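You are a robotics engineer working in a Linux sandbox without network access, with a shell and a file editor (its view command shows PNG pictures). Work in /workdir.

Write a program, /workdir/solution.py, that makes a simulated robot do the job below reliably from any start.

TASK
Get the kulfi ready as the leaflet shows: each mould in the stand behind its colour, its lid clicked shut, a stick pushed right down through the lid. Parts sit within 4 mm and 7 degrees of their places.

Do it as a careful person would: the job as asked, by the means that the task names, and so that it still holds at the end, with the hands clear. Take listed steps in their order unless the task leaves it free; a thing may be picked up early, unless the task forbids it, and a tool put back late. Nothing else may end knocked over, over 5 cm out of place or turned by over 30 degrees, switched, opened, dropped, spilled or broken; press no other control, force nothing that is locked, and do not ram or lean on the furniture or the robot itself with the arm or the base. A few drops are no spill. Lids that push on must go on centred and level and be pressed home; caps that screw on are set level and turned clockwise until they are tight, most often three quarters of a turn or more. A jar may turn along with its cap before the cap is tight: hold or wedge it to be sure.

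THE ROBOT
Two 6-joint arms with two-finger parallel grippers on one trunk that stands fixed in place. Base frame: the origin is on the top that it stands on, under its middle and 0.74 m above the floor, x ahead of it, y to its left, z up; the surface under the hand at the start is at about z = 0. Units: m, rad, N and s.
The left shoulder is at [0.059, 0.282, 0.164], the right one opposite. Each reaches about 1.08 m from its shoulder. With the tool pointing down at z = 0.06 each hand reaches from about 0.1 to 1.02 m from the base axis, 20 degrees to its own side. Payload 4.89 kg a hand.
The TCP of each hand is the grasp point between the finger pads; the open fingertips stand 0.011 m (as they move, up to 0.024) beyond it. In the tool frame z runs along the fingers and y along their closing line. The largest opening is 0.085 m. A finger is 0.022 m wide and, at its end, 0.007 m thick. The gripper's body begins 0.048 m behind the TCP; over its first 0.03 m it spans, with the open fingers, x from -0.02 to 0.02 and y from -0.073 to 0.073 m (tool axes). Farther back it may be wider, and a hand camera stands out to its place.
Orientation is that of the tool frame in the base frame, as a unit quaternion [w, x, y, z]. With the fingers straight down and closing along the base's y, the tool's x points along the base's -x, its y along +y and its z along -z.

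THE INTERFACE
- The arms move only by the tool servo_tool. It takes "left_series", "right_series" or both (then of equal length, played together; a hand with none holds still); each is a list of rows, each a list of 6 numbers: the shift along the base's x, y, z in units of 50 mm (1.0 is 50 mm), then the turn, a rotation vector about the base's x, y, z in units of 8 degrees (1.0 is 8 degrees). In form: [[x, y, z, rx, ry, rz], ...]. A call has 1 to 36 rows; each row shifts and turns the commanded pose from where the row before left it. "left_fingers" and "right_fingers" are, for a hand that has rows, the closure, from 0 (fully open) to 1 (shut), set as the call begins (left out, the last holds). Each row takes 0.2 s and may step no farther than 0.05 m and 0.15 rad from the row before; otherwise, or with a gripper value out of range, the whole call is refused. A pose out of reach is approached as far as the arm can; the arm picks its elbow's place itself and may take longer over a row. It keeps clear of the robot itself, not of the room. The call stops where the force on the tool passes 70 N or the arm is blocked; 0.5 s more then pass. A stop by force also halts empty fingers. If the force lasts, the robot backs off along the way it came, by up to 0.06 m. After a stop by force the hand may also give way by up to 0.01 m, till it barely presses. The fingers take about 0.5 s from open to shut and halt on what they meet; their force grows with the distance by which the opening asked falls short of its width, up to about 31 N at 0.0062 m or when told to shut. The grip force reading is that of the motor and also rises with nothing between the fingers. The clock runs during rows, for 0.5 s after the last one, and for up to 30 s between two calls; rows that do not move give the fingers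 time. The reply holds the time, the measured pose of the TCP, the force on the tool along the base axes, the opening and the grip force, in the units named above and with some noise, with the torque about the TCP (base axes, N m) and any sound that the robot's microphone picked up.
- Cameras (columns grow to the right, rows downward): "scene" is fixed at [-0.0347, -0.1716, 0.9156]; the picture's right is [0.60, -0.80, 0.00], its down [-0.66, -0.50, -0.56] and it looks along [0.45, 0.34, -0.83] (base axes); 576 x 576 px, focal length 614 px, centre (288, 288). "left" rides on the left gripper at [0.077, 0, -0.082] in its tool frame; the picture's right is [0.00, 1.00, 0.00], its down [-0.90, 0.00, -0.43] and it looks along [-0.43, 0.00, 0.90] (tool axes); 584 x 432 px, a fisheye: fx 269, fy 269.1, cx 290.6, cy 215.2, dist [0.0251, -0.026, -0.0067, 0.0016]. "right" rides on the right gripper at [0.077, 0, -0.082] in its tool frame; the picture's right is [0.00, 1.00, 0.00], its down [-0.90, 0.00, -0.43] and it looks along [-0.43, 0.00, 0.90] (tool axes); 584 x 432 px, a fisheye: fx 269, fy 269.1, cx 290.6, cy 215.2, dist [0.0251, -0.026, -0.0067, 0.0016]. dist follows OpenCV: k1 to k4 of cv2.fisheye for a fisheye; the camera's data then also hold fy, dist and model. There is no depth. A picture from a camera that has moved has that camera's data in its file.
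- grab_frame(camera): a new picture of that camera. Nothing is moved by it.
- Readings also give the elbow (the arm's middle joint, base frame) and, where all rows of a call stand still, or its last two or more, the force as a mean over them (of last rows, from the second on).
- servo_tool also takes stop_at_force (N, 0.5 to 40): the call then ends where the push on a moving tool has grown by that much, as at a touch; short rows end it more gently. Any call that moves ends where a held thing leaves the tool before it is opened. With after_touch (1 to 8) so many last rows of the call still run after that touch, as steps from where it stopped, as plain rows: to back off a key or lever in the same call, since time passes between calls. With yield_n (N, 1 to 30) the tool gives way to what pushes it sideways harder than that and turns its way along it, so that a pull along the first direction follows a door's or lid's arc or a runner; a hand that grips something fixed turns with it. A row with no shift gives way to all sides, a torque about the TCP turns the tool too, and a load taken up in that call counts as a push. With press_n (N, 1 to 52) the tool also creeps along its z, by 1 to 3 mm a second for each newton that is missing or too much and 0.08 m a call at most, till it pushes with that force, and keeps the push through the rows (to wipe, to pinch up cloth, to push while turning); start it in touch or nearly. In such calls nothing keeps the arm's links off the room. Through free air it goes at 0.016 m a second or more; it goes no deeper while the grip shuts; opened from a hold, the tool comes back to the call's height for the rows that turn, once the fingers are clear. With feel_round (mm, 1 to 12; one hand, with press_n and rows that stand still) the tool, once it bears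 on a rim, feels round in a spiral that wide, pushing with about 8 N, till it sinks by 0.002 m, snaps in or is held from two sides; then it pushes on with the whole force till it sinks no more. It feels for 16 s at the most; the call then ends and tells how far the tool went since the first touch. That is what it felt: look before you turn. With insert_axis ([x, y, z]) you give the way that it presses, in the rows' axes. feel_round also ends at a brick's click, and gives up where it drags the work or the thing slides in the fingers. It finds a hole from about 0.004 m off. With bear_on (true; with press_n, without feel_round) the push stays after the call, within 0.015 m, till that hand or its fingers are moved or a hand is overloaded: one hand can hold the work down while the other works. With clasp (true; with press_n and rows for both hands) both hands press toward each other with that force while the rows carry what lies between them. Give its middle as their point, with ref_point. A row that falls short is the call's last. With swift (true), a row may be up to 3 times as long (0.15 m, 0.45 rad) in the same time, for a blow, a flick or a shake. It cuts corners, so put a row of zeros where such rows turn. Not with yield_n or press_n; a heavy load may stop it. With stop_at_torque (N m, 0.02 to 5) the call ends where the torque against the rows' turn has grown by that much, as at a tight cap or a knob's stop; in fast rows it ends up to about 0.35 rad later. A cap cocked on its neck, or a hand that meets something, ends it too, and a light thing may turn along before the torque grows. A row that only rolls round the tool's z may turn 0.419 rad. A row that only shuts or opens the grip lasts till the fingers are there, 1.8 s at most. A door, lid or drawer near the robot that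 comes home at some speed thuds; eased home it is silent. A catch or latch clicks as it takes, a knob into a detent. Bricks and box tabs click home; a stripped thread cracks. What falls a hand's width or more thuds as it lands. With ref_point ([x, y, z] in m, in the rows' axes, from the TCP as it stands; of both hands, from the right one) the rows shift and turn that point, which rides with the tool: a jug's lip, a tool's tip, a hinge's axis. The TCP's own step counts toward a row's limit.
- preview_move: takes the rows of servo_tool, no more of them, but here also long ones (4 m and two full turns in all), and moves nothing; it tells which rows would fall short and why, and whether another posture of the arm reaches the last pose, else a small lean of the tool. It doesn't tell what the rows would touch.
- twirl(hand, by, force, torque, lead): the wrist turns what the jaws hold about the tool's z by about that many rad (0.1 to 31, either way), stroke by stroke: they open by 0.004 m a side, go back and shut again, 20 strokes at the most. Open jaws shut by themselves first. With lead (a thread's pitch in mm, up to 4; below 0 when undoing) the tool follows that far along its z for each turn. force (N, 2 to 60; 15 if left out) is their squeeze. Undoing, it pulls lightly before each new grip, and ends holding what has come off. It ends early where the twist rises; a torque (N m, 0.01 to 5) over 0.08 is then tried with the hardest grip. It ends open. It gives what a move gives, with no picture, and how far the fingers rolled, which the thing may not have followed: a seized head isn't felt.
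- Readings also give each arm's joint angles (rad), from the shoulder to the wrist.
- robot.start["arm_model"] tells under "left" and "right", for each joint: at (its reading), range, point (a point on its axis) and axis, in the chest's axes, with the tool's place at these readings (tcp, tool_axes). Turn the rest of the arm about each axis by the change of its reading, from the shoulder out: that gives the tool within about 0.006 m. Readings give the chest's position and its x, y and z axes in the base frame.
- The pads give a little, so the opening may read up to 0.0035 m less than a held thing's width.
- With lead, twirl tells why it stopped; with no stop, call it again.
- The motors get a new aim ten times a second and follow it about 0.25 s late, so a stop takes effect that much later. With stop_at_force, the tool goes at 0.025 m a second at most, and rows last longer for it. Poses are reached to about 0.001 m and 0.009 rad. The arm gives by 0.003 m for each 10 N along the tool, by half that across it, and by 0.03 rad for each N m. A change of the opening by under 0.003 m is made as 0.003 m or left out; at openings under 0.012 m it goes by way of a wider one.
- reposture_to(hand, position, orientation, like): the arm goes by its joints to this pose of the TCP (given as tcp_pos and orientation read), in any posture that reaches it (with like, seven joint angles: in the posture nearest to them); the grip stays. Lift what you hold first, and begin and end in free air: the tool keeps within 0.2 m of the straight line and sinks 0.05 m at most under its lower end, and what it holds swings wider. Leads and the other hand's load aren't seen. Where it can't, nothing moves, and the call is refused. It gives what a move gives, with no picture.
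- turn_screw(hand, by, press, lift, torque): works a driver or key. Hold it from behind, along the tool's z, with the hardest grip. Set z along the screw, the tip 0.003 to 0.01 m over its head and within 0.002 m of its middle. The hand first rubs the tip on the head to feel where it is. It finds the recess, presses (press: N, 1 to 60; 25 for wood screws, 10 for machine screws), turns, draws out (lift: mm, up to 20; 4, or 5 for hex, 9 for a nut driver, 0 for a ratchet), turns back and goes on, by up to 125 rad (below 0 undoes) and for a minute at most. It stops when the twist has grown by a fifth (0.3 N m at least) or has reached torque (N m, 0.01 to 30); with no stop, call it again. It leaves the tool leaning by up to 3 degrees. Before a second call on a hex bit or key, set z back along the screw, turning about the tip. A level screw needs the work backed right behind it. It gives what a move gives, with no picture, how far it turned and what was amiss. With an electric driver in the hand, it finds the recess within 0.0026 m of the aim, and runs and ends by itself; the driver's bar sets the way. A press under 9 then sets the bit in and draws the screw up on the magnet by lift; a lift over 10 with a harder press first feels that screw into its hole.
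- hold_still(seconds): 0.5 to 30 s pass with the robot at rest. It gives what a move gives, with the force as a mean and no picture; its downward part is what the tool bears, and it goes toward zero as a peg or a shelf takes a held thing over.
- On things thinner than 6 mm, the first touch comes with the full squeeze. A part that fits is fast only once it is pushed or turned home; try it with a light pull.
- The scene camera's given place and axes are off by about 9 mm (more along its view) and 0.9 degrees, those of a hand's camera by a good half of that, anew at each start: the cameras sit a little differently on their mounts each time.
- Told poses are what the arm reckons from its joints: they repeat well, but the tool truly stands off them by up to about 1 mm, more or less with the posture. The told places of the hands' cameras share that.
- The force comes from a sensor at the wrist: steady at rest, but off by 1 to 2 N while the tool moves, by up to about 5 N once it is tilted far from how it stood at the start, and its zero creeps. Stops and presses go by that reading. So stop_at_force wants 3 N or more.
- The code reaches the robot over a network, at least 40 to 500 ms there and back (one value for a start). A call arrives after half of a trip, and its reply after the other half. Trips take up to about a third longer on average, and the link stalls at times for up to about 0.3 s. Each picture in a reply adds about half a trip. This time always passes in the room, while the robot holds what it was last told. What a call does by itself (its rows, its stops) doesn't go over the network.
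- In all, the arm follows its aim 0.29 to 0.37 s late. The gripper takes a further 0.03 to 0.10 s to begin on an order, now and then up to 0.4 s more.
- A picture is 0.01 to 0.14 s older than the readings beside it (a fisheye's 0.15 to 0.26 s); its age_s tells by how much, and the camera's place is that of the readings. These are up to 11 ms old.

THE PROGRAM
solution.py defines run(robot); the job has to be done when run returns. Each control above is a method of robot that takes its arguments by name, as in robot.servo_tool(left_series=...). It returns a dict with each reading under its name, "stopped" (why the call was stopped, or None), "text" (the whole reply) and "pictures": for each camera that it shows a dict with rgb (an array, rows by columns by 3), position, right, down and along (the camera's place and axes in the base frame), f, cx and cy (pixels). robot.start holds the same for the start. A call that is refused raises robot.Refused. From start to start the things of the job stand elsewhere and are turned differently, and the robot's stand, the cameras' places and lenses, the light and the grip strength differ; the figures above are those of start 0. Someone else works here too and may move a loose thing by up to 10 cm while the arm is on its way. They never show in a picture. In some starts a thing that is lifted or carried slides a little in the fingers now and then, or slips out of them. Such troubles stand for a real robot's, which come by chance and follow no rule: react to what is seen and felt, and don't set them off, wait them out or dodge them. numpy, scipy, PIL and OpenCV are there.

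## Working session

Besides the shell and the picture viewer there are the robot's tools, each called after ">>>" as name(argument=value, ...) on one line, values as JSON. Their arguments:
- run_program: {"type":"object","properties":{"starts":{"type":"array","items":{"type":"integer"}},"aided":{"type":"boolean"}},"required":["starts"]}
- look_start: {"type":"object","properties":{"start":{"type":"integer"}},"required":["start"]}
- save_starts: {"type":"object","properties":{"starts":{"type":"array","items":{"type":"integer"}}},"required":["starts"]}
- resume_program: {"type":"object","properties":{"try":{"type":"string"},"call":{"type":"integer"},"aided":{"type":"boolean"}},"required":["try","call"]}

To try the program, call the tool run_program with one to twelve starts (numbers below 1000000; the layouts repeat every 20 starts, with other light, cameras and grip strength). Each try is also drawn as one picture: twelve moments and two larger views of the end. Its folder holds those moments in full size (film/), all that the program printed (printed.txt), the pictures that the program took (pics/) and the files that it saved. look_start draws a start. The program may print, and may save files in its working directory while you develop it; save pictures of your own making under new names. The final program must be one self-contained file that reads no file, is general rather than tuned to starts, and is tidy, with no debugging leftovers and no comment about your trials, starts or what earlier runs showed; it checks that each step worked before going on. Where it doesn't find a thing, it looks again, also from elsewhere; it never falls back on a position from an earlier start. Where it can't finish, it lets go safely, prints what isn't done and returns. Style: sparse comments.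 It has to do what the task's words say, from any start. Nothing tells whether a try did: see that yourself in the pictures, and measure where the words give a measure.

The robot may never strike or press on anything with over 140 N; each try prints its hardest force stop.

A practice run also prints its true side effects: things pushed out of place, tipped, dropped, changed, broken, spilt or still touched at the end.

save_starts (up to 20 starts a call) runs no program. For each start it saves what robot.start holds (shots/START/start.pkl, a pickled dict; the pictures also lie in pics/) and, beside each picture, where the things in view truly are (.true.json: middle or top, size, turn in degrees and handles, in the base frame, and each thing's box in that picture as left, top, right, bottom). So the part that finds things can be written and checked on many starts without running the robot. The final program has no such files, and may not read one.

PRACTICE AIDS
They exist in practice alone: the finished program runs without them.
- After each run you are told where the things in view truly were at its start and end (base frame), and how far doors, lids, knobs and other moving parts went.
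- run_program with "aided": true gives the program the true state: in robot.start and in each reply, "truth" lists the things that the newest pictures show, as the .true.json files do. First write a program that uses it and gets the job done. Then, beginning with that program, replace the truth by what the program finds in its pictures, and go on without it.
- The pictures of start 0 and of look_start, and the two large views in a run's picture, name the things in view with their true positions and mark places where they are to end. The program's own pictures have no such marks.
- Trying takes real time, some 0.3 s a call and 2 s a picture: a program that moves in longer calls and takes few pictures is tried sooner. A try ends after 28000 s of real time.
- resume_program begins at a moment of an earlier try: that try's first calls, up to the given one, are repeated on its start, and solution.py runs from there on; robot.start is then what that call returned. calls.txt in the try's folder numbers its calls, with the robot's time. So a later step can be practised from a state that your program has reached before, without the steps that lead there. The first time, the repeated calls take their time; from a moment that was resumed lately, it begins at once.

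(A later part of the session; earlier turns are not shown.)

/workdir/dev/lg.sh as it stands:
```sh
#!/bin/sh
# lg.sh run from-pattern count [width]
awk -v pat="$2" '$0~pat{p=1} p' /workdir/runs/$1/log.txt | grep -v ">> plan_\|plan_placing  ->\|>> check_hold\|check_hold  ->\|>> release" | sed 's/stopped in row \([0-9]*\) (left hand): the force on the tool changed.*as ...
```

```bash
cd /workdir && dev/lg.sh 014_start1 '' 130 260
```

```text
>> prepare [] call 0
#2 t9 rows23  -> (290.1 129.3 380.4) w85.1 g0 F[0.2, -0.2, 0.1]  
#4 t11 rows5  -> (289.8 129.8 360.1) w85.1 g0 F[0.0, 0.1, 0.0]  
LOOK V0 P[(289.8 129.8 360.1) lean0,-0 tw0] held None bamboo stick [0.427, 0.029, 0.064] t0 z[0.009, 0.119] | kulfi stand [0.344, 0.206, 0.022] t0 z[0.0, 0.044]
find_level_lids [V0] -> [lid[(257.2 20.9 22.0) L s0.75], lid[(338.5 21.7 22.0) L s0.72], lid[(256.6 -60.2 22.0) L s0.72], lid[(338.1 -60.8 22.0) L s0.70], lid[(256.7 -141.9 22.0) L s0.69], lid[(337.7 -141.3 22.0) L s0.68]] 
#7 t16 rows11  -> (317.5 -60.9 270.3) w85.1 g0 F[-0.1, 0.0, -0.1]  
LOOK V1 P[(317.5 -60.9 270.3) lean0,-0 tw0] held None bamboo stick [0.427, -0.043, 0.064] t0 z[0.009, 0.119] | bamboo stick [0.427, -0.079, 0.064] t0 z[0.009, 0.119]
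#10 t21 rows19  -> (297.8 -80.4 160.5) w85.1 g0 F[0.4, -0.4, 0.6]  
LOOK V2 P[(297.8 -80.4 160.5) lean0,-0 tw-90] held None mould lid [0.259, -0.061, 0.016] t0 z[0.009, 0.022] | mould lid [0.339, -0.061, 0.016] t0 z[0.009, 0.022]
#13 t28 rows27  -> (298.2 -41.0 159.7) w85.1 g0 F[0.0, -0.6, 0.0]  
LOOK V3 P[(298.2 -41.0 159.7) lean-0,-0 tw80] held None mould lid [0.259, -0.061, 0.016] t0 z[0.009, 0.022] | bamboo stick [0.427, -0.043, 0.064] t0 z[0.009, 0.119]
#16 t33 rows16  -> (298.1 -61.1 110.3) w85.1 g0 F[0.2, 0.2, 0.1]  
LOOK V4 P[(298.1 -61.1 110.3) lean-0,-0 tw-0] held None mould lid [0.259, -0.061, 0.016] t0 z[0.009, 0.022] | mould lid [0.339, -0.061, 0.016] t0 z[0.009, 0.022]
#19 t37 rows10  -> (397.7 -10.3 200.3) w85.1 g0 F[-0.4, -0.4, -0.2]  
LOOK V5 P[(397.7 -10.3 200.3) lean-0,0 tw25] held None bamboo stick [0.427, -0.007, 0.064] t0 z[0.009, 0.119] | bamboo stick [0.427, -0.043, 0.064] t0 z[0.009, 0.119]
#22 t40 rows9  -> (397.7 -110.5 199.7) w85.1 g0 F[-0.1, 0.2, -0.1]  
LOOK V6 P[(397.7 -110.5 199.7) lean0,-0 tw-25] held None bamboo stick [0.427, -0.115, 0.064] t0 z[0.009, 0.119] | bamboo stick [0.427, -0.079, 0.064] t0 z[0.009, 0.119]
find_level_lids [V1] -> [lid[(257.4 26.1 22.0) L s0.80], lid[(257.5 -56.8 22.0) L s0.80], lid[(339.4 -139.5 22.0) L s0.78], lid[(257.1 -139.5 22.0) L s0.78], lid[(340.1 25.8 22.0) L s0.77], lid[(340.1 -57.1 22.0) L s0.77]] 
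calibrate [[V1, V2, V3, V4, V5, V6], [lid[(257.4 26.1 22.0) L s0.80], lid[(257.5 -56.8 22.0) L s0.80], lid[(339.4 -139.5 22.0) L s0.78], lid[(257.1 -139.5 22.0) L s0.78], lid[(340.1 25.8 22.0) L s0.77], lid[(340.1 -57.1 22.0) L s0.77]]] -> [(-2.2 -4.1 10.4 -7.
find_stand [V0] -> Stand[346.0 204.0 268.0 s0.99] 
fit_stand [V0, Stand[346.0 204.0 268.0 s0.99]] -> Stand[343.9 205.8 267.6 s0.69] 
find_standing_moulds [V0] -> [green[(279.4 543.1 83.0) L s0.69], green[(398.8 484.6 83.0) L s0.64], orange[(387.9 557.4 83.0) L s0.74], orange[(300.9 391.8 83.0) L s0.64], pink[(410.2 407.9 83.0) L s0.61], pink[(289.6 466.2 83.0) L s0.58]] 
find_level_lids [V1] -> [lid[(259.8 -61.5 22.0) L s0.82], lid[(259.7 18.7 22.0) L s0.82], lid[(259.9 -141.6 22.0) L s0.81], lid[(340.1 -61.3 22.0) L s0.79], lid[(339.6 -141.5 22.0) L s0.79], lid[(340.0 18.6 22.0) L s0.78]] 
find_standing_sticks [[V1, V5, V6], (99.8 -261.4 499.8 138.6)] -> [stick[(428.1 28.5 119.0) L s0.77], stick[(428.9 -79.5 119.0) L s0.71], stick[(427.9 -115.7 119.0) L s0.64], stick[(427.9 -8.0 119.0) L s0.63], stick[(427.0 -43.6 119.0) L s0.60], stick[(428.1 -
== ADVANCE call 23 ('orange', 0) 000000 held None [12, 12, 12, 12, 12]
>> fetch [orange] call 23
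plan_grasp [orange[(300.9 391.8 83.0) L s0.64]] -> G[P[(300.9 391.8 79.2) lean0,-0 tw-0] lean0 d4 gap62] 
>> pick [G[P[(300.9 391.8 79.2) lean0,-0 tw-0] lean0 d4 gap62], []] call 24
#26 t53 rows18  -> (334.8 390.8 122.8) w62.4 g0 F[0.1, -0.1, 0.0]  
LOOK V7 P[(334.8 390.8 122.8) lean-0,-0 tw-0] held None orange mould [0.301, 0.393, 0.046] t0 z[0.009, 0.083] | pink mould [0.41, 0.41, 0.046] t0 z[0.009, 0.083]
fit [[V7], orange[(300.9 391.8 83.0) L s0.64]] -> orange[(301.6 393.3 83.0) L s0.72] 
#29 t56 rows5  -> (301.5 392.8 115.0) w62.4 g0 F[0.2, -0.3, 0.5]  
#30 t59 rows9 {'F': 5} -> (301.6 392.8 79.1) w62.4 g0 F[-0.1, -0.1, 0.3]  
LOOK V8 P[(301.6 392.8 79.1) lean-0,-0 tw-0] held None orange mould [0.301, 0.393, 0.046] t0 z[0.009, 0.083] | pink mould [0.29, 0.468, 0.046] t0 z[0.009, 0.083]
fit [[V7, V8], orange[(301.6 393.3 83.0) L s0.72]] -> orange[(301.5 393.2 83.0) L s0.65] 
#32 t61 rows2  -> (301.6 392.8 79.5) w41.6 g44 F[0.4, 0.1, 0.5]  
#33 t63 rows4  -> (301.3 392.8 99.3) w41.6 g45 F[0.0, 0.0, -0.9]  
plan_placing [[orange, 0]] -> [P[(389.0 203.9 138.5) lean0,-0 tw-0], P[(389.0 203.9 78.5) lean0,-0 tw-0]] 
#36 t67 rows10  -> (388.9 203.2 138.0) w41.6 g45 F[0.2, 0.3, -0.7]  
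LOOK V9 P[(388.9 203.2 138.0) lean-0,0 tw-0] held orange[(0.1 0.0 -3.5) t180/-180 s0.00] orange mould [0.388, 0.203, 0.105] t1 z[0.068, 0.142] | kulfi stand [0.344, 0.206, 0.022] t0 z[0.0, 0.044]
>> seat_mould [[orange, 0], V9, P[(389.0 203.9 78.5) lean0,-0 tw-0]] call 37
slide [V9] -> None 
fit_stand [V9, Stand[343.9 205.8 267.6 s0.69]] -> Stand[344.1 206.0 267.6 s0.72] 
#39 t69 rows5  -> (389.3 204.5 124.7) w41.6 g45 F[-0.4, 0.1, 0.0]  
#40 t72 rows12 {'F': 5} -> (390.1 203.9 98.7) w40.9 g43 F[0.4, -0.3, 0.7] TOUCH8h 
!! seat_mould the mould doesn't go into the stand
!!! the mould doesn't go into the stand
>> back_off [] call 40
#41 t73 rows2  -> (390.1 204.0 98.7) w40.9 g44 F[0.8, -0.3, 0.5]  
#42 t75 rows4  -> (389.1 204.3 148.8) w40.9 g44 F[0.6, -0.2, -1.0]  
>> survey [(389.1 204.3 148.8)] call 42
#44 t80 rows18  -> (389.2 204.3 200.3) w40.9 g44 F[-0.4, -0.1, -0.8]  
LOOK V10 P[(389.2 204.3 200.3) lean-0,-0 tw-90] held orange[(0.1 0.0 -3.5) t180/-180 s0.00] orange mould [0.388, 0.205, 0.147] t0 z[0.11, 0.184] | kulfi stand [0.344, 0.206, 0.022] t0 z[0.0, 0.044]
#47 t84 rows15  -> (389.1 204.3 200.1) w40.9 g44 F[0.0, -0.3, -0.5]  
LOOK V11 P[(389.1 204.3 200.1) lean0,-0 tw0] held orange[(0.1 0.0 -3.5) t180/-180 s0.00] orange mould [0.387, 0.204, 0.146] t0 z[0.109, 0.184] | kulfi stand [0.344, 0.206, 0.022] t0 z[0.0, 0.044]
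#50 t89 rows15  -> (389.0 204.3 199.6) w40.9 g44 F[0.3, -0.1, -0.6]  
LOOK V12 P[(389.0 204.3 199.6) lean0,0 tw90] held orange[(0.1 0.0 -3.5) t180/-180 s0.00] orange mould [0.389, 0.203, 0.146] t0 z[0.109, 0.183] | kulfi stand [0.344, 0.206, 0.022] t0 z[0.0, 0.044]
fit_stand [V10, Stand[344.1 206.0 267.6 s0.72]] -> Stand[343.9 205.7 267.6 s0.65] 
fit_stand [V11, Stand[344.1 206.0 267.6 s0.72]] -> Stand[344.2 206.2 267.7 s0.70] 
fit_stand [V12, Stand[344.1 206.0 267.6 s0.72]] -> Stand[343.6 206.0 267.6 s0.45] 
find_parts  -> [] 
find_parts  -> [] 
find_parts  -> [] 2.3s
find_parts  -> [lid[(261.2 23.6 26.0) t59/67 s0.68], lid[(339.7 19.5 22.0) L s0.57]] 4.8s
find_parts  -> [stick[(424.5 33.5 119.0) L s0.35]] 2.7s
>> check_slots [[V10, V11, V12]] call 51
survey  -> [V10, V11, V12] 11.1s
== ADVANCE call 51 ('orange', 1) 000000 held orange[(0.1 0.0 -3.5) t180/-180 s0.00] [12, 11, 12, 12, 12]
>> put_down [] call 51
plan_grasp [orange[(300.0 390.0 83.0) L s0.00]] -> G[P[(300.0 390.0 79.2) lean0,0 tw-0] lean0 d4 gap62] 
#55 t106 rows19  -> (300.9 390.1 99.7) w40.9 g43 F[-0.1, -0.4, -0.3]  
#56 t108 rows15 {'F': 4} -> (300.9 390.1 99.7) w40.9 g44 F[0.0, -0.2, 0.5] TOUCH3h 
#57 t110 rows2  -> (300.9 390.1 99.7) w55.1 g0 F[0.1, -0.1, 0.0]  
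#58 t111 rows5  -> (301.1 390.1 159.3) w55.1 g0 F[0.2, 0.1, -0.4]  
== ADVANCE call 58 ('green', 0) 000000 held None [12, 10, 12, 12, 12]
>> fetch [green] call 58
plan_grasp [green[(398.8 484.6 83.0) L s0.64]] -> G[P[(398.8 484.6 79.2) lean0,-0 tw-15] lean0 d4 gap62] 
>> pick [G[P[(398.8 484.6 79.2) lean0,-0 tw-15] lean0 d4 gap62], []] call 59
#61 t115 rows8  -> (432.5 475.9 123.2) w62.0 g0 F[0.0, -0.1, 0.2]  
LOOK V13 P[(432.5 475.9 123.2) lean-0,-0 tw-15] held None green mould [0.399, 0.485, 0.046] t0 z[0.009, 0.083] | pink mould [0.41, 0.41, 0.046] t0 z[0.009, 0.083]
fit [[V13], green[(398.8 484.6 83.0) L s0.64]] -> green[(398.9 484.8 83.0) L s0.74] 
#64 t117 rows5  -> (399.3 484.9 114.5) w62.0 g0 F[0.5, 0.0, 0.5]  
#65 t120 rows9 {'F': 5} -> (399.4 484.8 79.1) w62.0 g0 F[0.1, -0.1, 0.3]  
LOOK V14 P[(399.4 484.8 79.1) lean-0,-0 tw-15] held None green mould [0.399, 0.485, 0.046] t0 z[0.009, 0.083] | pink mould [0.41, 0.41, 0.046] t0 z[0.009, 0.083]
fit [[V13, V14], green[(398.9 484.8 83.0) L s0.74]] -> green[(398.8 484.7 83.0) L s0.65] 
#67 t123 rows2  -> (399.3 484.7 79.5) w41.6 g44 F[-0.6, 0.0, 3.2]  
#68 t125 rows4  -> (399.1 484.6 98.7) w41.6 g45 F[0.2, 0.2, -1.2]  
plan_placing [[green, 0]] -> [P[(392.6 279.3 138.5) lean0,-0 tw0], P[(392.6 279.3 78.5) lean0,-0 tw0]] 
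#71 t129 rows13  -> (392.4 279.5 138.1) w41.6 g44 F[-0.2, 0.1, -0.8]  
LOOK V15 P[(392.4 279.5 138.1) lean0,-0 tw0] held green[(0.4 0.0 -3.5) t180/180 s0.00] green mould [0.392, 0.279, 0.105] t0 z[0.068, 0.142] | kulfi stand [0.344, 0.206, 0.022] t0 z[0.0, 0.044]
>> seat_mould [[green, 0], V15, P[(392.6 279.3 78.5) lean0,-0 tw0]] call 72
slide [V15] -> None 
fit_stand [V15, Stand[344.2 206.2 267.7 s0.70]] -> Stand[344.0 206.2 267.7 s0.68] 
#74 t131 rows3  -> (392.5 279.4 124.7) w41.6 g44 F[0.0, 0.1, -0.6]  
#75 t134 rows12 {'F': 5} -> (392.6 279.5 78.5) w41.6 g45 F[0.7, 0.1, 1.6] TOUCH12 
#76 t136 rows2  -> (392.6 279.5 78.4) w55.4 g0 F[0.3, -0.3, 0.3]  
#77 t138 rows5  -> (392.2 279.6 123.3) w55.4 g0 F[0.2, -0.2, -0.6]  
#79 t140 rows5  -> (427.6 279.5 133.0) w55.4 g0 F[-0.1, -0.1, -0.3]  
LOOK V16 P[(427.6 279.5 133.0) lean0,-0 tw0] held None green mould [0.392, 0.279, 0.045] t0 z[0.008, 0.082] | kulfi stand [0.344, 0.206, 0.022] t0 z[0.0, 0.044]
fit [[V16], green[(392.0 279.3 82.0) L s0.00]] -> green[(391.4 278.8 82.0) L s0.71] 
== ADVANCE call 80 ('green', 1) 100000 held None [12, 10, 12, 12, 12]
>> fetch [green] call 80
plan_grasp [green[(279.4 543.1 83.0) L s0.69]] -> G[P[(279.4 543.1 79.2) lean0,-0 tw0] lean0 d4 gap62] 
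>> pick [G[P[(279.4 543.1 79.2) lean0,-0 tw0] lean0 d4 gap62], []] call 81
#83 t145 rows12  -> (313.6 543.3 123.5) w62.4 g0 F[-0.1, 0.0, -0.1]  
LOOK V17 P[(313.6 543.3 123.5) lean0,-0 tw0] held None green mould [0.279, 0.544, 0.046] t0 z[0.009, 0.083] | orange mould [0.388, 0.56, 0.046] t0 z[0.009, 0.083]
fit [[V17], green[(279.4 543.1 83.0) L s0.69]] -> green[(279.0 542.8 83.0) L s0.75] 
#86 t148 rows5  -> (278.9 543.0 115.2) w62.4 g0 F[0.3, 0.0, 0.0]  
#87 t150 rows9 {'F': 5} -> (278.7 543.1 79.3) w62.4 g0 F[0.1, -0.1, 0.0]  
LOOK V18 P[(278.7 543.1 79.3) lean0,-0 tw0] held None green mould [0.279, 0.544, 0.046] t0 z[0.009, 0.083] | pink mould [0.29, 0.468, 0.046] t0 z[0.009, 0.083]
fit [[V17, V18], green[(279.0 542.8 83.0) L s0.75]] -> green[(278.5 543.1 83.0) L s0.65] 
#89 t152 rows2  -> (278.7 543.1 79.6) w41.6 g45 F[-0.4, -0.2, 2.8]  
#90 t154 rows4  -> (278.8 543.0 99.4) w41.6 g44 F[-0.2, 0.3, -1.3]  
plan_placing [[green, 1]] -> [P[(320.3 282.2 138.6) lean0,-0 tw-0], P[(320.3 282.2 78.6) lean0,-0 tw-0]] 
#93 t159 rows14  -> (320.0 282.7 138.6) w41.6 g44 F[0.5, -0.1, -0.1]  
LOOK V19 P[(320.0 282.7 138.6) lean0,-0 tw0] held green[(0.2 -0.0 -3.4) t180/-180 s0.00] green mould [0.32, 0.283, 0.105] t1 z[0.068, 0.142] | green mould [0.392, 0.279, 0.045] t0 z[0.008, 0.082]
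>> seat_mould [[green, 1], V19, P[(320.3 282.2 78.6) lean0,-0 tw-0]] call 94
slide [V19] -> None 
fit_stand [V19, Stand[344.0 206.2 267.7 s0.68]] -> Stand[344.1 206.1 267.6 s0.65] 
#96 t161 rows5  -> (320.1 282.7 124.7) w41.6 g45 F[0.0, 0.0, -0.4]  
#97 t165 rows12 {'F': 5} -> (321.2 282.8 78.3) w41.3 g44 F[0.1, 0.0, 0.5] TOUCH12 
#98 t166 rows2  -> (321.1 282.8 78.3) w55.1 g0 F[0.1, 0.4, -0.1]  
#99 t168 rows5  -> (320.9 282.6 123.6) w55.1 g0 F[0.2, -0.3, 0.0]  
#101 t171 rows5  -> (356.1 282.9 133.0) w55.1 g0 F[0.0, 0.1, -0.2]  
LOOK V20 P[(356.1 282.9 133.0) lean0,-0 tw0] held None green mould [0.32, 0.283, 0.045] t0 z[0.008, 0.082] | green mould [0.392, 0.279, 0.045] t0 z[0.008, 0.082]
fit [[V20], green[(320.3 282.1 82.0) L s0.00]] -> green[(320.4 282.0 82.0) L s0.63] 
== ADVANCE call 102 ('pink', 0) 110000 held None [12, 10, 12, 12, 12]
>> fetch [pink] call 102
plan_grasp [pink[(410.2 407.9 83.0) L s0.61]] -> G[P[(410.2 407.9 79.2) lean0,-0 tw-0] lean0 d4 gap62] 
>> pick [G[P[(410.2 407.9 79.2) lean0,-0 tw-0] lean0 d4 gap62], []] call 103
```

```bash
cd /workdir && grep -n "== ADV\|!!!" runs/014_start1/log.txt | cut -c1-150 | sed -n 5,60p
```

```text
101:== ADVANCE call 80 ('green', 1) 100000 held None [12, 10, 12, 12, 12]
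127:== ADVANCE call 102 ('pink', 0) 110000 held None [12, 10, 12, 12, 12]
136:!!! the pink isn't where it was
153:== ADVANCE call 117 ('pink', 1) 110000 held None [12, 10, 11, 12, 12]
179:== ADVANCE call 139 ('pink', 0) 110001 held None [12, 10, 12, 12, 12]
205:== ADVANCE call 161 ('orange', 1) 110011 held None [12, 10, 12, 12, 12]
232:== ADVANCE call 184 ('orange', 0) 110111 held None [12, 12, 12, 12, 12]
258:== ADVANCE call 206 ('orange', 0) 111111 held None [12, 12, 12, 12, 12]
285:== ADVANCE call 228 ('orange', 1) 113111 held None [12, 12, 12, 12, 12]
312:== ADVANCE call 250 ('green', 0) 113311 held None [12, 12, 12, 12, 12]
339:== ADVANCE call 272 ('green', 1) 313311 held None [12, 12, 12, 12, 12]
366:== ADVANCE call 294 ('green', 1) 323311 held None [12, 12, 12, 12, 12]
373:== ADVANCE call 301 ('pink', 0) 333311 held None [12, 12, 12, 12, 12]
400:== ADVANCE call 323 ('pink', 1) 333331 held None [12, 12, 12, 12, 12]
437:== ADVANCE call 355 ('pink', 1) 333332 held None [12, 12, 12, 12, 12]
444:== ADVANCE call 362 ('orange', 0) 333333 held None [12, 12, 12, 12, 12]
481:== ADVANCE call 388 ('orange', 0) 334333 held None [12, 12, 12, 12, 12]
486:!!! there is no stick to press
512:== ADVANCE call 403 ('orange', 1) 333333 held None [12, 12, 12, 12, 11]
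523:!!! the stick isn't where it was
540:== ADVANCE call 421 ('green', 0) 333333 held None [12, 12, 12, 12, 10]
577:== ADVANCE call 447 ('green', 0) 433333 held None [12, 12, 12, 12, 12]
582:!!! there is no stick to press
606:== ADVANCE call 462 ('green', 1) 333333 held None [12, 12, 12, 12, 11]
637:!!! the lid isn't where it was
666:== ADVANCE call 500 ('green', 0) 033333 held stick[(1.0 -0.0 -11.7) t180/-0 s0.00] [12, 12, 12, 12, 9]
689:== ADVANCE call 523 ('green', 0) 033333 held None [11, 12, 12, 12, 9]
762:!!! the mould doesn't go into the stand
786:== ADVANCE call 596 ('green', 0) 033333 held green[(0.9 -0.2 -6.1) t153/-177 s0.57] [10, 12, 12, 12, 9]
799:== ADVANCE call 609 ('green', 0) 033333 held None [9, 12, 12, 12, 9]
808:!!! the green isn't where it was
825:== ADVANCE call 624 ('green', 0) 033333 held None [8, 12, 12, 12, 9]
973:== ADVANCE call 725 ('green', 0) 033333 held None [1, 12, 12, 12, 9]
1102:== ADVANCE call 807 ('pink', 0) 033333 held None [-6, 12, 12, 12, 9]
1114:!!! the arm fell short
1131:== ADVANCE call 823 ('pink', 1) 033333 held None [-6, 12, 12, 12, 8]
1170:== ADVANCE call 851 ('pink', 1) 033334 held None [-6, 12, 12, 12, 12]
1175:!!! there is no stick to press
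1198:== ADVANCE call 866 ('orange', 0) 033333 held None [-6, 12, 12, 12, 11]
1229:!!! the lid isn't where it was
1254:== ADVANCE call 901 ('orange', 0) 031333 held stick[(0.3 0.0 -12.1) t180/180 s0.00] [-6, 12, 12, 12, 10]
1262:== ADVANCE call 909 ('orange', 0) 031333 held None [-6, 12, 12, 11, 10]
1392:== ADVANCE call 992 ('orange', 0) 031333 held None [-6, 12, 12, 4, 10]
1509:!!! the arm fell short
1526:== ADVANCE call 1083 ('orange', 0) 031333 held lid[(-5.0 0.0 7.9) t135/180 s0.00] [-6, 12, 12, 3, 10]
1531:!!! the arm fell short
1548:== ADVANCE call 1098 ('orange', 0) 031333 held lid[(-5.0 0.0 7.9) t135/180 s0.00] [-6, 12, 12, 2, 10]
1553:!!! the arm fell short
1570:== ADVANCE call 1113 ('orange', 0) 031333 held lid[(-5.0 0.0 7.9) t135/180 s0.00] [-6, 12, 12, 1, 10]
1575:!!! the arm fell short
1592:== ADVANCE call 1128 ('orange', 1) 031333 held lid[(-5.0 0.0 7.9) t135/180 s0.00] [-6, 12, 12, 0, 10]
1599:== ADVANCE call 1135 ('orange', 1) 031333 held None [-6, 12, 12, 0, 9]
1668:== ADVANCE call 1180 ('orange', 1) 031433 held None [-6, 12, 12, 0, 12]
1673:!!! there is no stick to press
1701:== ADVANCE call 1195 ('pink', 1) 031310 held None [-6, 12, 12, 0, 11]
1751:!!! the pink doesn't lie as it seemed to
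```

View /workdir/runs/014_start1/film.png

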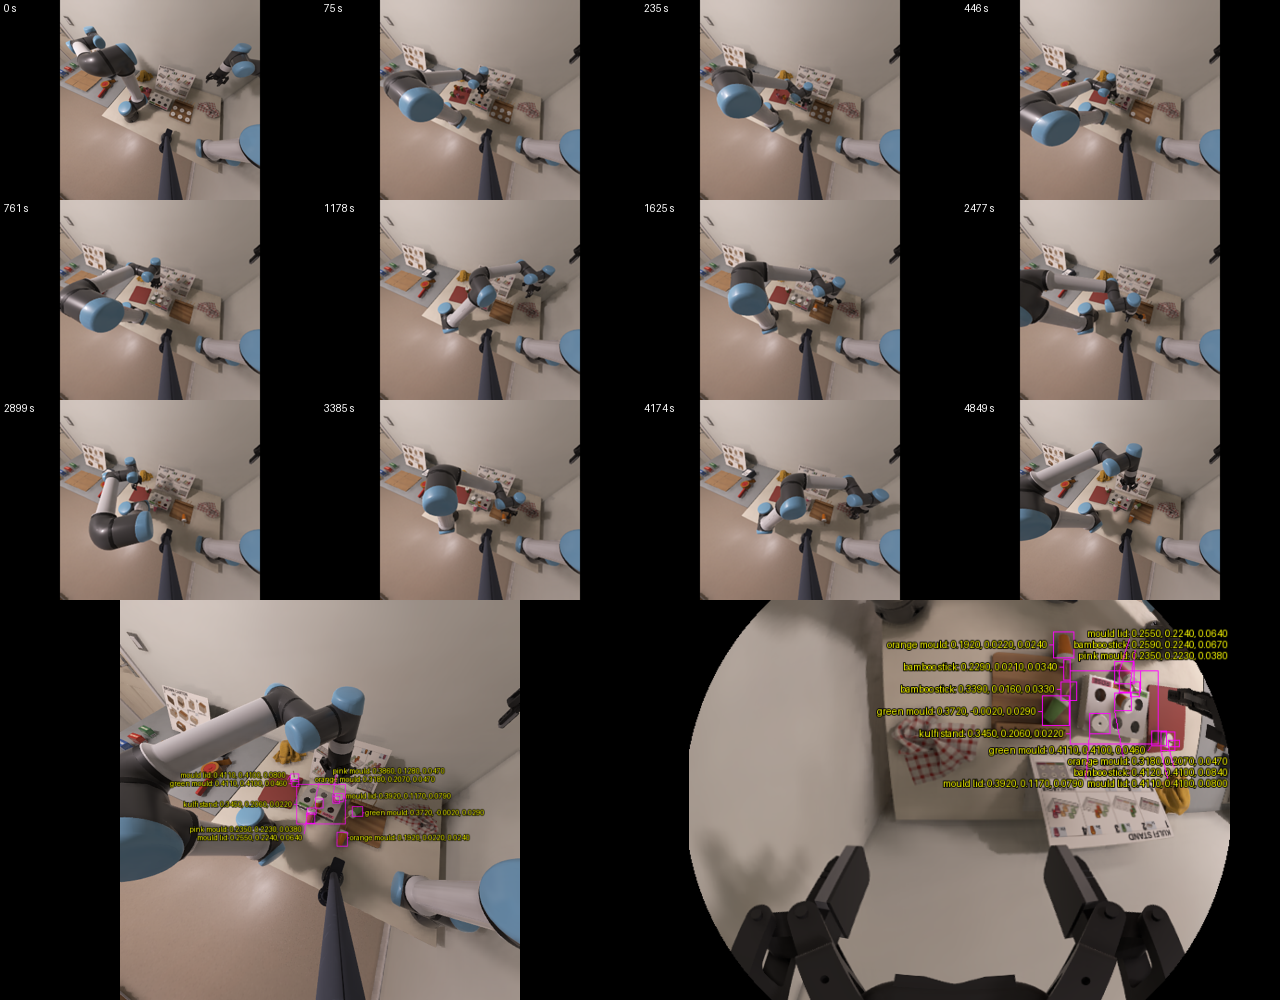

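```bash
cd /workdir && sed -n 444,540p runs/014_start1/log.txt | sed 's/stopped in row \([0-9]*\) (left hand): the force on the tool changed.*as muc/TOUCH\1/; s/^ *//' | cut -c1-250
```

```text
== ADVANCE call 362 ('orange', 0) 333333 held None [12, 12, 12, 12, 12]
>> fetch [stick] call 362
plan_grasp [stick[(424.5 33.5 119.0) L s0.35]] -> G[P[(424.5 33.5 107.2) lean0,-0 tw-45] lean0 d12 gap25] 
>> pick [G[P[(424.5 33.5 107.2) lean0,-0 tw-45] lean0 d12 gap25], []] call 363
#365 t562 rows10  -> (424.7 32.8 150.7) w24.8 g0 F[0.2, 0.4, 0.7]  
LOOK V62 P[(424.7 32.8 150.7) lean0,-0 tw13] held None bamboo stick [0.427, 0.029, 0.064] t0 z[0.009, 0.119] | bamboo stick [0.427, -0.007, 0.064] t0 z[0.009, 0.119]
#368 t566 rows14  -> (424.8 33.0 150.9) w24.8 g0 F[0.1, -0.1, 0.6]  
LOOK V63 P[(424.8 33.0 150.9) lean-0,-0 tw-45] held None bamboo stick [0.427, 0.029, 0.064] t0 z[0.009, 0.119] | bamboo stick [0.427, -0.007, 0.064] t0 z[0.009, 0.119]
fit [[V62, V63], stick[(424.5 33.5 119.0) L s0.35]] -> stick[(427.9 29.5 119.0) L s0.61] 
#371 t569 rows3  -> (428.3 29.3 150.8) w24.8 g0 F[-0.3, 0.2, 0.1]  
#372 t572 rows10 {'stop_at_force': 5} -> (428.1 29.3 106.8) w24.8 g0 F[0.5, 0.4, 0.7]  
LOOK V64 P[(428.1 29.3 106.8) lean-0,-0 tw-45] held None bamboo stick [0.427, 0.029, 0.064] t0 z[0.009, 0.119] | bamboo stick [0.427, -0.007, 0.064] t0 z[0.009, 0.119]
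fit [[V62, V63, V64], stick[(427.9 29.5 119.0) L s0.61]] -> stick[(428.2 29.2 119.0) L s0.61] 
#374 t574 rows2  -> (428.1 29.3 106.9) w5.3 g42 F[0.2, 0.3, 0.9]  
#375 t576 rows6  -> (428.0 29.5 146.9) w5.3 g42 F[0.2, 0.1, 0.1]  
plan_placing [[orange, 0]] -> [P[(388.9 204.1 217.9) lean0,-0 tw0], P[(388.9 204.1 145.9) lean0,-0 tw0]] 
#378 t580 rows15  -> (388.3 203.7 217.5) w5.3 g42 F[0.0, 0.1, 0.6]  
LOOK V65 P[(388.3 203.7 217.5) lean0,-0 tw0] held stick[(-0.2 -0.0 -12.1) t180/-180 s0.00] bamboo stick [0.388, 0.203, 0.175] t0 z[0.12, 0.23] | mould lid [0.386, 0.129, 0.079] t0 z[0.072, 0.085]
>> set_stick [[orange, 0], V65, P[(388.9 204.1 145.9) lean0,-0 tw0]] call 379
fit [[V65], lid[(389.1 204.1 85.0) L s0.00]] -> lid[(388.5 203.8 85.0) L s0.76] 
lid_hole [V65, (388.5 203.8 85.0)] -> (388.8 203.9 85.0) 
stick_end [V65, stick[(388.4 203.7 229.6) t0/180 s0.00]] -> (412.6 18.8 -910.7) 
>> probe [(388.8 213.9 85.0), 0.018] call 379
#380 t583 rows6  -> (388.7 214.1 200.7) w5.3 g42 F[0.4, -0.1, 0.4]  
#381 t586 rows19 {'stop_at_force': 4} -> (388.9 214.0 182.9) w5.3 g42 F[0.0, -0.1, 0.5] TOUCH12 
LOOK V66 P[(388.9 214.0 182.9) lean0,-1 tw0] held stick[(-0.3 0.0 -12.1) t179/179 s0.00] bamboo stick [0.388, 0.214, 0.14] t1 z[0.085, 0.195] | mould lid [0.392, 0.279, 0.079] t0 z[0.072, 0.085]
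stick_end [V66, stick[(389.0 214.0 195.0) t0/-137 s0.00]] -> (419.3 20.7 -907.6) 
probe  -> [(389.1 214.3 85.0), 7.386e-07, True] 
>> probe [(388.8 203.9 85.0), 0.008] call 382
#383 t589 rows7  -> (388.9 203.5 191.5) w5.3 g42 F[0.4, 0.7, 0.3]  
#384 t592 rows10 {'stop_at_force': 4} -> (389.3 203.4 179.6) w5.3 g42 F[0.0, 0.5, 0.9] TOUCH9h 
LOOK V67 P[(389.3 203.4 179.6) lean-0,-1 tw0] held stick[(-0.4 0.0 -12.1) t179/178 s0.00] bamboo stick [0.389, 0.203, 0.137] t1 z[0.082, 0.192] | mould lid [0.386, 0.129, 0.079] t0 z[0.072, 0.085]
stick_end [V67, stick[(389.4 203.4 191.7) t0/135 s0.00]] -> (417.8 13.3 -908.4) 
probe  -> [(387.1 203.1 85.0), 0.003301, True] 
#386 t595 rows8 {'stop_at_force': 30} -> (389.1 203.8 149.8) w5.3 g43 F[-1.4, 1.7, 10.1]  
#387 t597 rows2  -> (389.0 204.0 149.8) w18.8 g0 F[0.0, 0.3, 0.7]  
#388 t599 rows6  -> (388.8 203.7 226.5) w18.8 g0 F[0.4, 0.7, -0.1]  
== ADVANCE call 388 ('orange', 0) 334333 held None [12, 12, 12, 12, 12]
>> press_stick [[orange, 0]] call 388
#391 t601 rows5  -> (388.8 203.9 229.6) w0.0 g36 F[0.3, 0.1, -0.2]  
#392 t606 rows17 {'stop_at_force': 30} -> (390.5 203.6 161.5) w0.0 g36 F[-0.3, 0.1, 17.7]  
!! press_stick there is no stick to press
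!!! there is no stick to press
>> back_off [] call 392
#393 t608 rows2  -> (390.4 203.6 161.9) w13.9 g0 F[0.5, 0.7, 0.1]  
#394 t610 rows4  -> (389.0 204.0 204.7) w13.9 g0 F[0.4, 0.1, 0.2]  
>> survey [(389.0 204.0 204.7)] call 394
#396 t614 rows17  -> (389.3 204.1 199.7) w13.9 g0 F[0.4, 0.1, 0.4]  
LOOK V68 P[(389.3 204.1 199.7) lean0,-0 tw-90] held None bamboo stick [0.388, 0.205, 0.083] t1 z[0.028, 0.138] | mould lid [0.392, 0.279, 0.079] t0 z[0.072, 0.085]
#399 t620 rows17  -> (389.3 204.1 200.2) w13.9 g0 F[0.3, 0.6, 0.0]  
LOOK V69 P[(389.3 204.1 200.2) lean0,0 tw0] held None bamboo stick [0.388, 0.205, 0.083] t1 z[0.028, 0.138] | mould lid [0.392, 0.279, 0.079] t0 z[0.072, 0.085]
#402 t624 rows15  -> (389.2 204.1 200.0) w13.9 g0 F[0.6, 0.1, 0.6]  
LOOK V70 P[(389.2 204.1 200.0) lean-0,0 tw90] held None bamboo stick [0.388, 0.205, 0.083] t1 z[0.028, 0.138] | mould lid [0.392, 0.279, 0.079] t0 z[0.072, 0.085]
fit_stand [V68, Stand[344.1 206.0 267.6 s0.64]] -> Stand[344.6 205.7 268.1 s0.59] 
fit_stand [V69, Stand[344.1 206.0 267.6 s0.64]] -> Stand[344.4 206.2 267.9 s0.64] 
fit_stand [V70, Stand[344.1 206.0 267.6 s0.64]] -> Stand[344.0 206.0 267.8 s0.49] 
find_parts  -> [] 
find_parts  -> [] 
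find_parts  -> [] 2.7s
find_parts  -> [] 5.0s
find_parts  -> [stick[(388.7 205.0 152.7) t1/116 s0.60]] 3.0s
>> check_slots [[V68, V69, V70]] call 403
fit [[V68, V69, V70], lid[(392.1 279.5 85.0) L s0.00]] -> lid[(391.9 278.4 85.0) L s0.73] 
fit [[V68, V69, V70], lid[(320.2 282.1 85.0) L s0.00]] -> lid[(321.3 282.1 85.0) L s0.72] 
fit [[V68, V69, V70], lid[(317.5 207.2 85.0) L s0.00]] -> lid[(316.9 205.9 85.0) L s0.73] 
fit [[V68, V69, V70], lid[(386.7 129.6 85.0) L s0.00]] -> lid[(386.3 128.8 85.0) L s0.74] 
fit [[V68, V69, V70], lid[(314.8 132.2 85.0) L s0.00]] -> lid[(314.9 131.5 85.0) L s0.74] 
survey  -> [V68, V69, V70] 11.4s
== ADVANCE call 403 ('orange', 1) 333333 held None [12, 12, 12, 12, 11]
>> fetch [stick] call 403
plan_grasp [stick[(428.1 28.5 119.0) L s0.77]] -> G[P[(428.1 28.5 107.2) lean0,-0 tw60] lean0 d12 gap25] 
>> pick [G[P[(428.1 28.5 107.2) lean0,-0 tw60] lean0 d12 gap25], []] call 404
#406 t641 rows17  -> (428.4 29.0 151.3) w24.8 g0 F[0.6, 0.2, 0.6]  
LOOK V71 P[(428.4 29.0 151.3) lean0,0 tw3] held None bamboo stick [0.427, -0.007, 0.064] t0 z[0.009, 0.119] | bamboo stick [0.427, -0.043, 0.064] t0 z[0.009, 0.119]
#409 t645 rows10  -> (428.4 29.0 151.2) w24.8 g0 F[0.4, -0.1, 0.7]  
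LOOK V72 P[(428.4 29.0 151.2) lean-0,0 tw60] held None bamboo stick [0.427, -0.007, 0.064] t0 z[0.009, 0.119] | bamboo stick [0.427, -0.043, 0.064] t0 z[0.009, 0.119]
fit [[V71, V72], stick[(428.1 28.5 119.0) L s0.77]] -> stick[(423.1 28.3 119.0) L s0.09] 
!! pick the stick isn't where it was
!! fetch the stick isn't where it was
!!! the stick isn't where it was
>> back_off [] call 410
#411 t647 rows2  -> (428.4 29.0 151.1) w38.9 g0 F[0.4, 0.0, 0.5]  
#412 t648 rows4  -> (428.4 29.0 201.3) w38.9 g0 F[0.0, 0.3, 0.1]  
>> survey [(428.4 29.0 201.3)] call 412
#414 t652 rows9  -> (428.6 29.0 199.8) w38.9 g0 F[-0.1, 0.4, 0.0]  
LOOK V73 P[(428.6 29.0 199.8) lean-0,0 tw90] held None bamboo stick [0.427, -0.007, 0.064] t0 z[0.009, 0.119] | bamboo stick [0.427, -0.043, 0.064] t0 z[0.009, 0.119]
#417 t656 rows15  -> (428.5 28.8 199.6) w38.9 g0 F[-0.1, 0.1, 0.2]  
LOOK V74 P[(428.5 28.8 199.6) lean0,0 tw0] held None bamboo stick [0.427, -0.007, 0.064] t0 z[0.009, 0.119] | bamboo stick [0.427, -0.043, 0.064] t0 z[0.009, 0.119]
#420 t661 rows17  -> (428.3 28.8 199.7) w38.9 g0 F[0.5, -0.1, 0.3]  
LOOK V75 P[(428.3 28.8 199.7) lean0,-0 tw-90] held None bamboo stick [0.427, -0.007, 0.064] t0 z[0.009, 0.119] | bamboo stick [0.427, -0.043, 0.064] t0 z[0.009, 0.119]
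find_parts  -> [] 
find_parts  -> [] 
find_parts  -> [] 
find_parts  -> [lid[(540.6 107.1 58.1) t63/159 s0.47]] 5.0s
find_parts  -> [stick[(427.8 -115.5 119.0) L s0.63], stick[(428.3 -42.8 119.0) L s0.54], stick[(428.0 -151.3 119.0) L s0.53], stick[(427.3 -7.8 119.0) L s0.51], stick[(427.6 -78.7 119.0) L s0.48]] 3.5s
survey  -> [V73, V74, V75] 9.3s
== ADVANCE call 421 ('green', 0) 333333 held None [12, 12, 12, 12, 10]
```

```bash
cd /workdir && grep -n "def press_stick" -A22 dev/src_v1/50_job.py | head -60; grep -n "def feel" -A14 dev/src_v1/30_arm.py
```

```text
75:    def feel(self, goal, force, step=0.005):
76-        """Moves slowly to the goal; returns whether it met that force on the way."""
77-        start = self.pose
78-        stopped = self.play(between(start, [goal], step, 0.03) + [goal], stop_at_force=force)
79-        if stopped and "as much as was asked" not in stopped:
80-            raise Setback(stopped)
81-        if stopped:
82-            line = unit(goal.position - start.position)
83-            self.pose = goal.moved(line * (line @ (self.measured.position - goal.position)))
84-        return bool(stopped)
85-
86-    def push(self, force):
87-        """Leans on what the tool touches with about that force, by the arm's own give; returns how low it got."""
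88-        goal = self.pose.at_height(self.measured.position[2] - force / STIFFNESS)
89-        self.play(between(self.pose, [goal], 0.003, 0.1) + [goal])
--
94:    def feel_round(self, radius, force):
95-        """Presses down and searches sideways until the held thing sinks in."""
96-        self.play([self.pose] * 3, press_n=force, feel_round=radius * 1000, insert_axis=[0, 0, -1])
97-        self.pose = self.measured
98-
99-    def fingers(self, gap):
100-        self.gap = gap
101-        self.play([self.pose] * 2)
```

```bash
cd /workdir && cat > dev/ln.sh <<'E'
#!/bin/sh
# ln.sh run from to [width]
sed -n "$2,$3p" /workdir/runs/$1/log.txt | sed 's/stopped in row \([0-9]*\) (left hand): the force on the tool changed.*as muc.\?/TOUCH\1/; s/stop_at_force/F/; s/^ *//; s/lean-\?0,-\?0 //g; s/ s0.00//g; s/bamboo //g; s/ middle//g; s/held None//' | cut -c1-${4:-200}
E
chmod +x dev/ln.sh; dev/ln.sh 014_start1 127 153; echo ....; dev/ln.sh 014_start1 352 372; echo ...; dev/ln.sh 014_start1 413 443
```

```text
== ADVANCE call 102 ('pink', 0) 110000  [12, 10, 12, 12, 12]
>> fetch [pink] call 102
plan_grasp [pink[(410.2 407.9 83.0) L s0.61]] -> G[P[(410.2 407.9 79.2) tw-0] lean0 d4 gap62] 
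>> pick [G[P[(410.2 407.9 79.2) tw-0] lean0 d4 gap62], []] call 103
#105 t174 rows8  -> (445.0 408.0 123.3) w62.4 g0 F[0.1, 0.4, 0.4]  
LOOK V21 P[(445.0 408.0 123.3) tw0]  pink mould [0.428, 0.447, 0.046] t0 z[0.009, 0.083] | green mould [0.392, 0.279, 0.045] t0 z[0.008, 0.082]
fit [[V21], pink[(410.2 407.9 83.0) L s0.61]] -> pink[(412.9 408.8 83.0) L s0.21] 
!! pick the pink isn't where it was
!! fetch the pink isn't where it was
!!! the pink isn't where it was
>> back_off [] call 106
#107 t176 rows2  -> (445.0 408.0 123.4) w76.6 g0 F[0.2, 0.2, 0.2]  
#108 t178 rows4  -> (444.8 407.7 172.9) w76.6 g0 F[0.2, 0.1, -0.2]  
>> survey [(444.8 407.7 172.9)] call 108
#110 t183 rows17  -> (444.8 407.9 200.2) w76.6 g0 F[0.1, -0.3, 0.3]  
LOOK V22 P[(444.8 407.9 200.2) tw90]  pink mould [0.428, 0.447, 0.046] t0 z[0.009, 0.083] | green mould [0.392, 0.279, 0.045] t0 z[0.008, 0.082]
#113 t188 rows15  -> (444.9 407.9 200.0) w76.6 g0 F[0.0, 0.2, 0.1]  
LOOK V23 P[(444.9 407.9 200.0) tw-0]  pink mould [0.428, 0.447, 0.046] t0 z[0.009, 0.083] | green mould [0.392, 0.279, 0.045] t0 z[0.008, 0.082]
#116 t192 rows15  -> (445.1 407.9 200.3) w76.6 g0 F[0.0, -0.1, 0.0]  
LOOK V24 P[(445.1 407.9 200.3) tw-90]  pink mould [0.428, 0.447, 0.046] t0 z[0.009, 0.083] | green mould [0.392, 0.279, 0.045] t0 z[0.008, 0.082]
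find_parts  -> [] 2.8s
find_parts  -> [orange[(388.3 558.7 83.0) L s0.68], orange[(300.6 388.6 83.0) L s0.67]] 3.5s
find_parts  -> [pink[(428.9 445.7 83.0) L s0.61], pink[(290.6 467.2 83.0) L s0.54]] 3.2s
find_parts  -> [] 4.3s
find_parts  -> [] 3.0s
survey  -> [V22, V23, V24] 16.9s
== ADVANCE call 117 ('pink', 1) 110000  [12, 10, 11, 12, 12]
....
plan_placing [[green, 1]] -> [P[(374.7 282.0 129.9) tw-0], P[(320.6 282.0 94.9) tw0]] 
#285 t444 rows16  -> (374.7 282.3 130.1) w47.9 g44 F[0.1, -0.4, 0.4]  
LOOK V52 P[(374.7 282.3 130.1) tw0] held lid[(0.3 0.0 9.9) t180/180] mould lid [0.391, 0.279, 0.079] t0 z[0.072, 0.085] | green mould [0.391, 0.279, 0.045] t0 z[0.008, 0.082]
>> set_lid [[green, 1], V52, P[(320.6 282.0 94.9) tw0]] call 286
slide [V52] -> None 
fit [[V52], green[(320.3 282.0 82.0) L]] -> green[(320.8 282.4 82.0) L s0.73] 
rim_middle [V52, (320.8 282.4 82.0)] -> (320.6 282.8 82.0) 
#288 t446 rows6  -> (320.9 283.2 109.9) w47.9 g45 F[0.0, 0.3, 0.4]  
#289 t449 rows10 {'F': 3} -> (321.2 283.1 100.0) w47.9 g44 F[0.4, 0.4, 0.2]  
#290 t451 rows4 {'F': 6} -> (321.2 283.0 96.4) w47.9 g44 F[-0.1, 0.0, 0.9] TOUCH3 
#291 t452 rows4  -> (321.5 282.9 96.2) w47.9 g45 F[-4.4, 2.0, 25.1]  
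#292 t454 rows1  -> (320.7 282.6 96.5) w47.9 g45 F[0.6, 0.5, 1.3]  
#293 t455 rows2  -> (320.7 282.7 96.7) w62.0 g0 F[0.1, 0.1, 0.1]  
#294 t457 rows4  -> (321.1 282.8 131.2) w62.0 g0 F[0.3, 0.4, -0.2]  
== ADVANCE call 294 ('green', 1) 323311  [12, 12, 12, 12, 12]
>> press_lid [[green, 1]] call 294
#297 t460 rows5  -> (320.4 282.2 129.1) w0.0 g36 F[0.7, 0.1, 0.4]  
#298 t462 rows7 {'F': 5} -> (320.4 282.4 110.4) w0.0 g35 F[0.5, -0.1, 1.5] TOUCH7 
#299 t464 rows5  -> (320.8 282.2 109.1) w0.0 g35 F[-5.8, 1.8, 28.8]  snap
#300 t465 rows1  -> (319.8 282.1 109.4) w0.0 g35 F[0.7, 0.4, 1.9]  
#301 t466 rows3  -> (320.6 282.3 128.9) w0.0 g36 F[0.0, 0.0, -0.2]  
...
>> pick [G[P[(259.8 18.3 31.5) tw0] lean0 d6 gap68], [V56, V57, V58]] call 334
#336 t523 rows18  -> (294.4 19.4 61.3) w68.0 g0 F[-0.1, 0.1, 0.8]  
LOOK V59 P[(294.4 19.4 61.3) tw0]  mould lid [0.259, 0.019, 0.016] t0 z[0.009, 0.022] | pink mould [0.314, 0.132, 0.045] t0 z[0.008, 0.082]
fit [[V56, V57, V58, V59], lid[(259.8 18.3 21.6) L s0.80]] -> lid[(259.7 18.2 21.6) L s0.80] 
#339 t526 rows5  -> (259.5 18.8 53.7) w68.0 g0 F[0.4, -0.2, 0.6]  
#340 t528 rows6 {'F': 5} -> (259.4 18.4 32.1) w68.0 g0 F[0.3, -0.1, 0.4]  
LOOK V60 P[(259.4 18.4 32.1) tw0]  mould lid [0.259, 0.019, 0.016] t0 z[0.009, 0.022] | pink mould [0.314, 0.132, 0.045] t0 z[0.008, 0.082]
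fit [[V56, V57, V58, V59, V60], lid[(259.7 18.2 21.6) L s0.80]] -> lid[(259.9 18.4 21.6) L s0.78] 
#342 t530 rows2  -> (259.4 18.4 32.2) w47.9 g44 F[0.3, -0.1, 0.6]  
#343 t532 rows4  -> (259.5 18.6 51.8) w47.9 g45 F[0.3, 0.4, 0.1]  
plan_placing [[pink, 1]] -> [P[(367.5 132.2 130.6) tw0], P[(313.5 132.2 95.6) tw-0]] 
#346 t535 rows9  -> (367.7 133.0 131.1) w47.9 g44 F[-0.1, 0.1, -0.1]  
LOOK V61 P[(367.7 133.0 131.1) tw0] held lid[(-0.5 -0.0 10.6) t180/-180] mould lid [0.367, 0.133, 0.114] t0 z[0.108, 0.121] | mould lid [0.386, 0.129, 0.079] t0 z[0.072, 0.085]
>> set_lid [[pink, 1], V61, P[(313.5 132.2 95.6) tw-0]] call 347
slide [V61] -> None 
fit [[V61], pink[(314.0 132.2 82.0) L]] -> pink[(315.6 131.6 82.0) L s0.58] 
rim_middle [V61, (315.6 131.6 82.0)] -> (314.6 132.0 82.0) 
#349 t538 rows6  -> (314.3 132.4 110.4) w47.9 g44 F[0.0, 0.2, 0.7]  
#350 t541 rows10 {'F': 3} -> (314.3 132.2 100.7) w47.9 g45 F[0.0, 0.3, 0.4]  
#351 t543 rows4 {'F': 6} -> (314.9 132.3 96.7) w47.9 g45 F[0.3, 0.6, 1.2] TOUCH3 
#352 t545 rows4  -> (315.2 131.9 96.4) w47.9 g45 F[-2.0, 4.7, 24.7]  
#353 t546 rows1  -> (314.0 132.6 96.9) w47.9 g46 F[1.0, 0.0, 1.4]  
#354 t547 rows2  -> (313.7 132.6 95.8) w62.0 g0 F[0.1, 0.1, 0.4]  
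#355 t549 rows4  -> (314.0 132.3 131.3) w62.0 g0 F[0.1, 0.2, -0.2]  
== ADVANCE call 355 ('pink', 1) 333332  [12, 12, 12, 12, 12]
>> press_lid [[pink, 1]] call 355
#358 t552 rows5  -> (313.9 132.3 129.1) w0.0 g32 F[0.2, 0.1, 0.2]  
#359 t554 rows7 {'F': 5} -> (314.2 132.0 110.2) w0.0 g35 F[-0.1, 0.5, 1.8] TOUCH7 
#360 t556 rows5  -> (314.7 131.7 109.2) w0.0 g35 F[-6.9, 2.6, 28.2]  snap
#361 t557 rows1  -> (314.6 131.6 109.4) w0.0 g35 F[-0.2, 0.5, 1.6]  
#362 t558 rows3  -> (314.1 131.9 128.7) w0.0 g32 F[0.2, 0.2, -0.4]  
```

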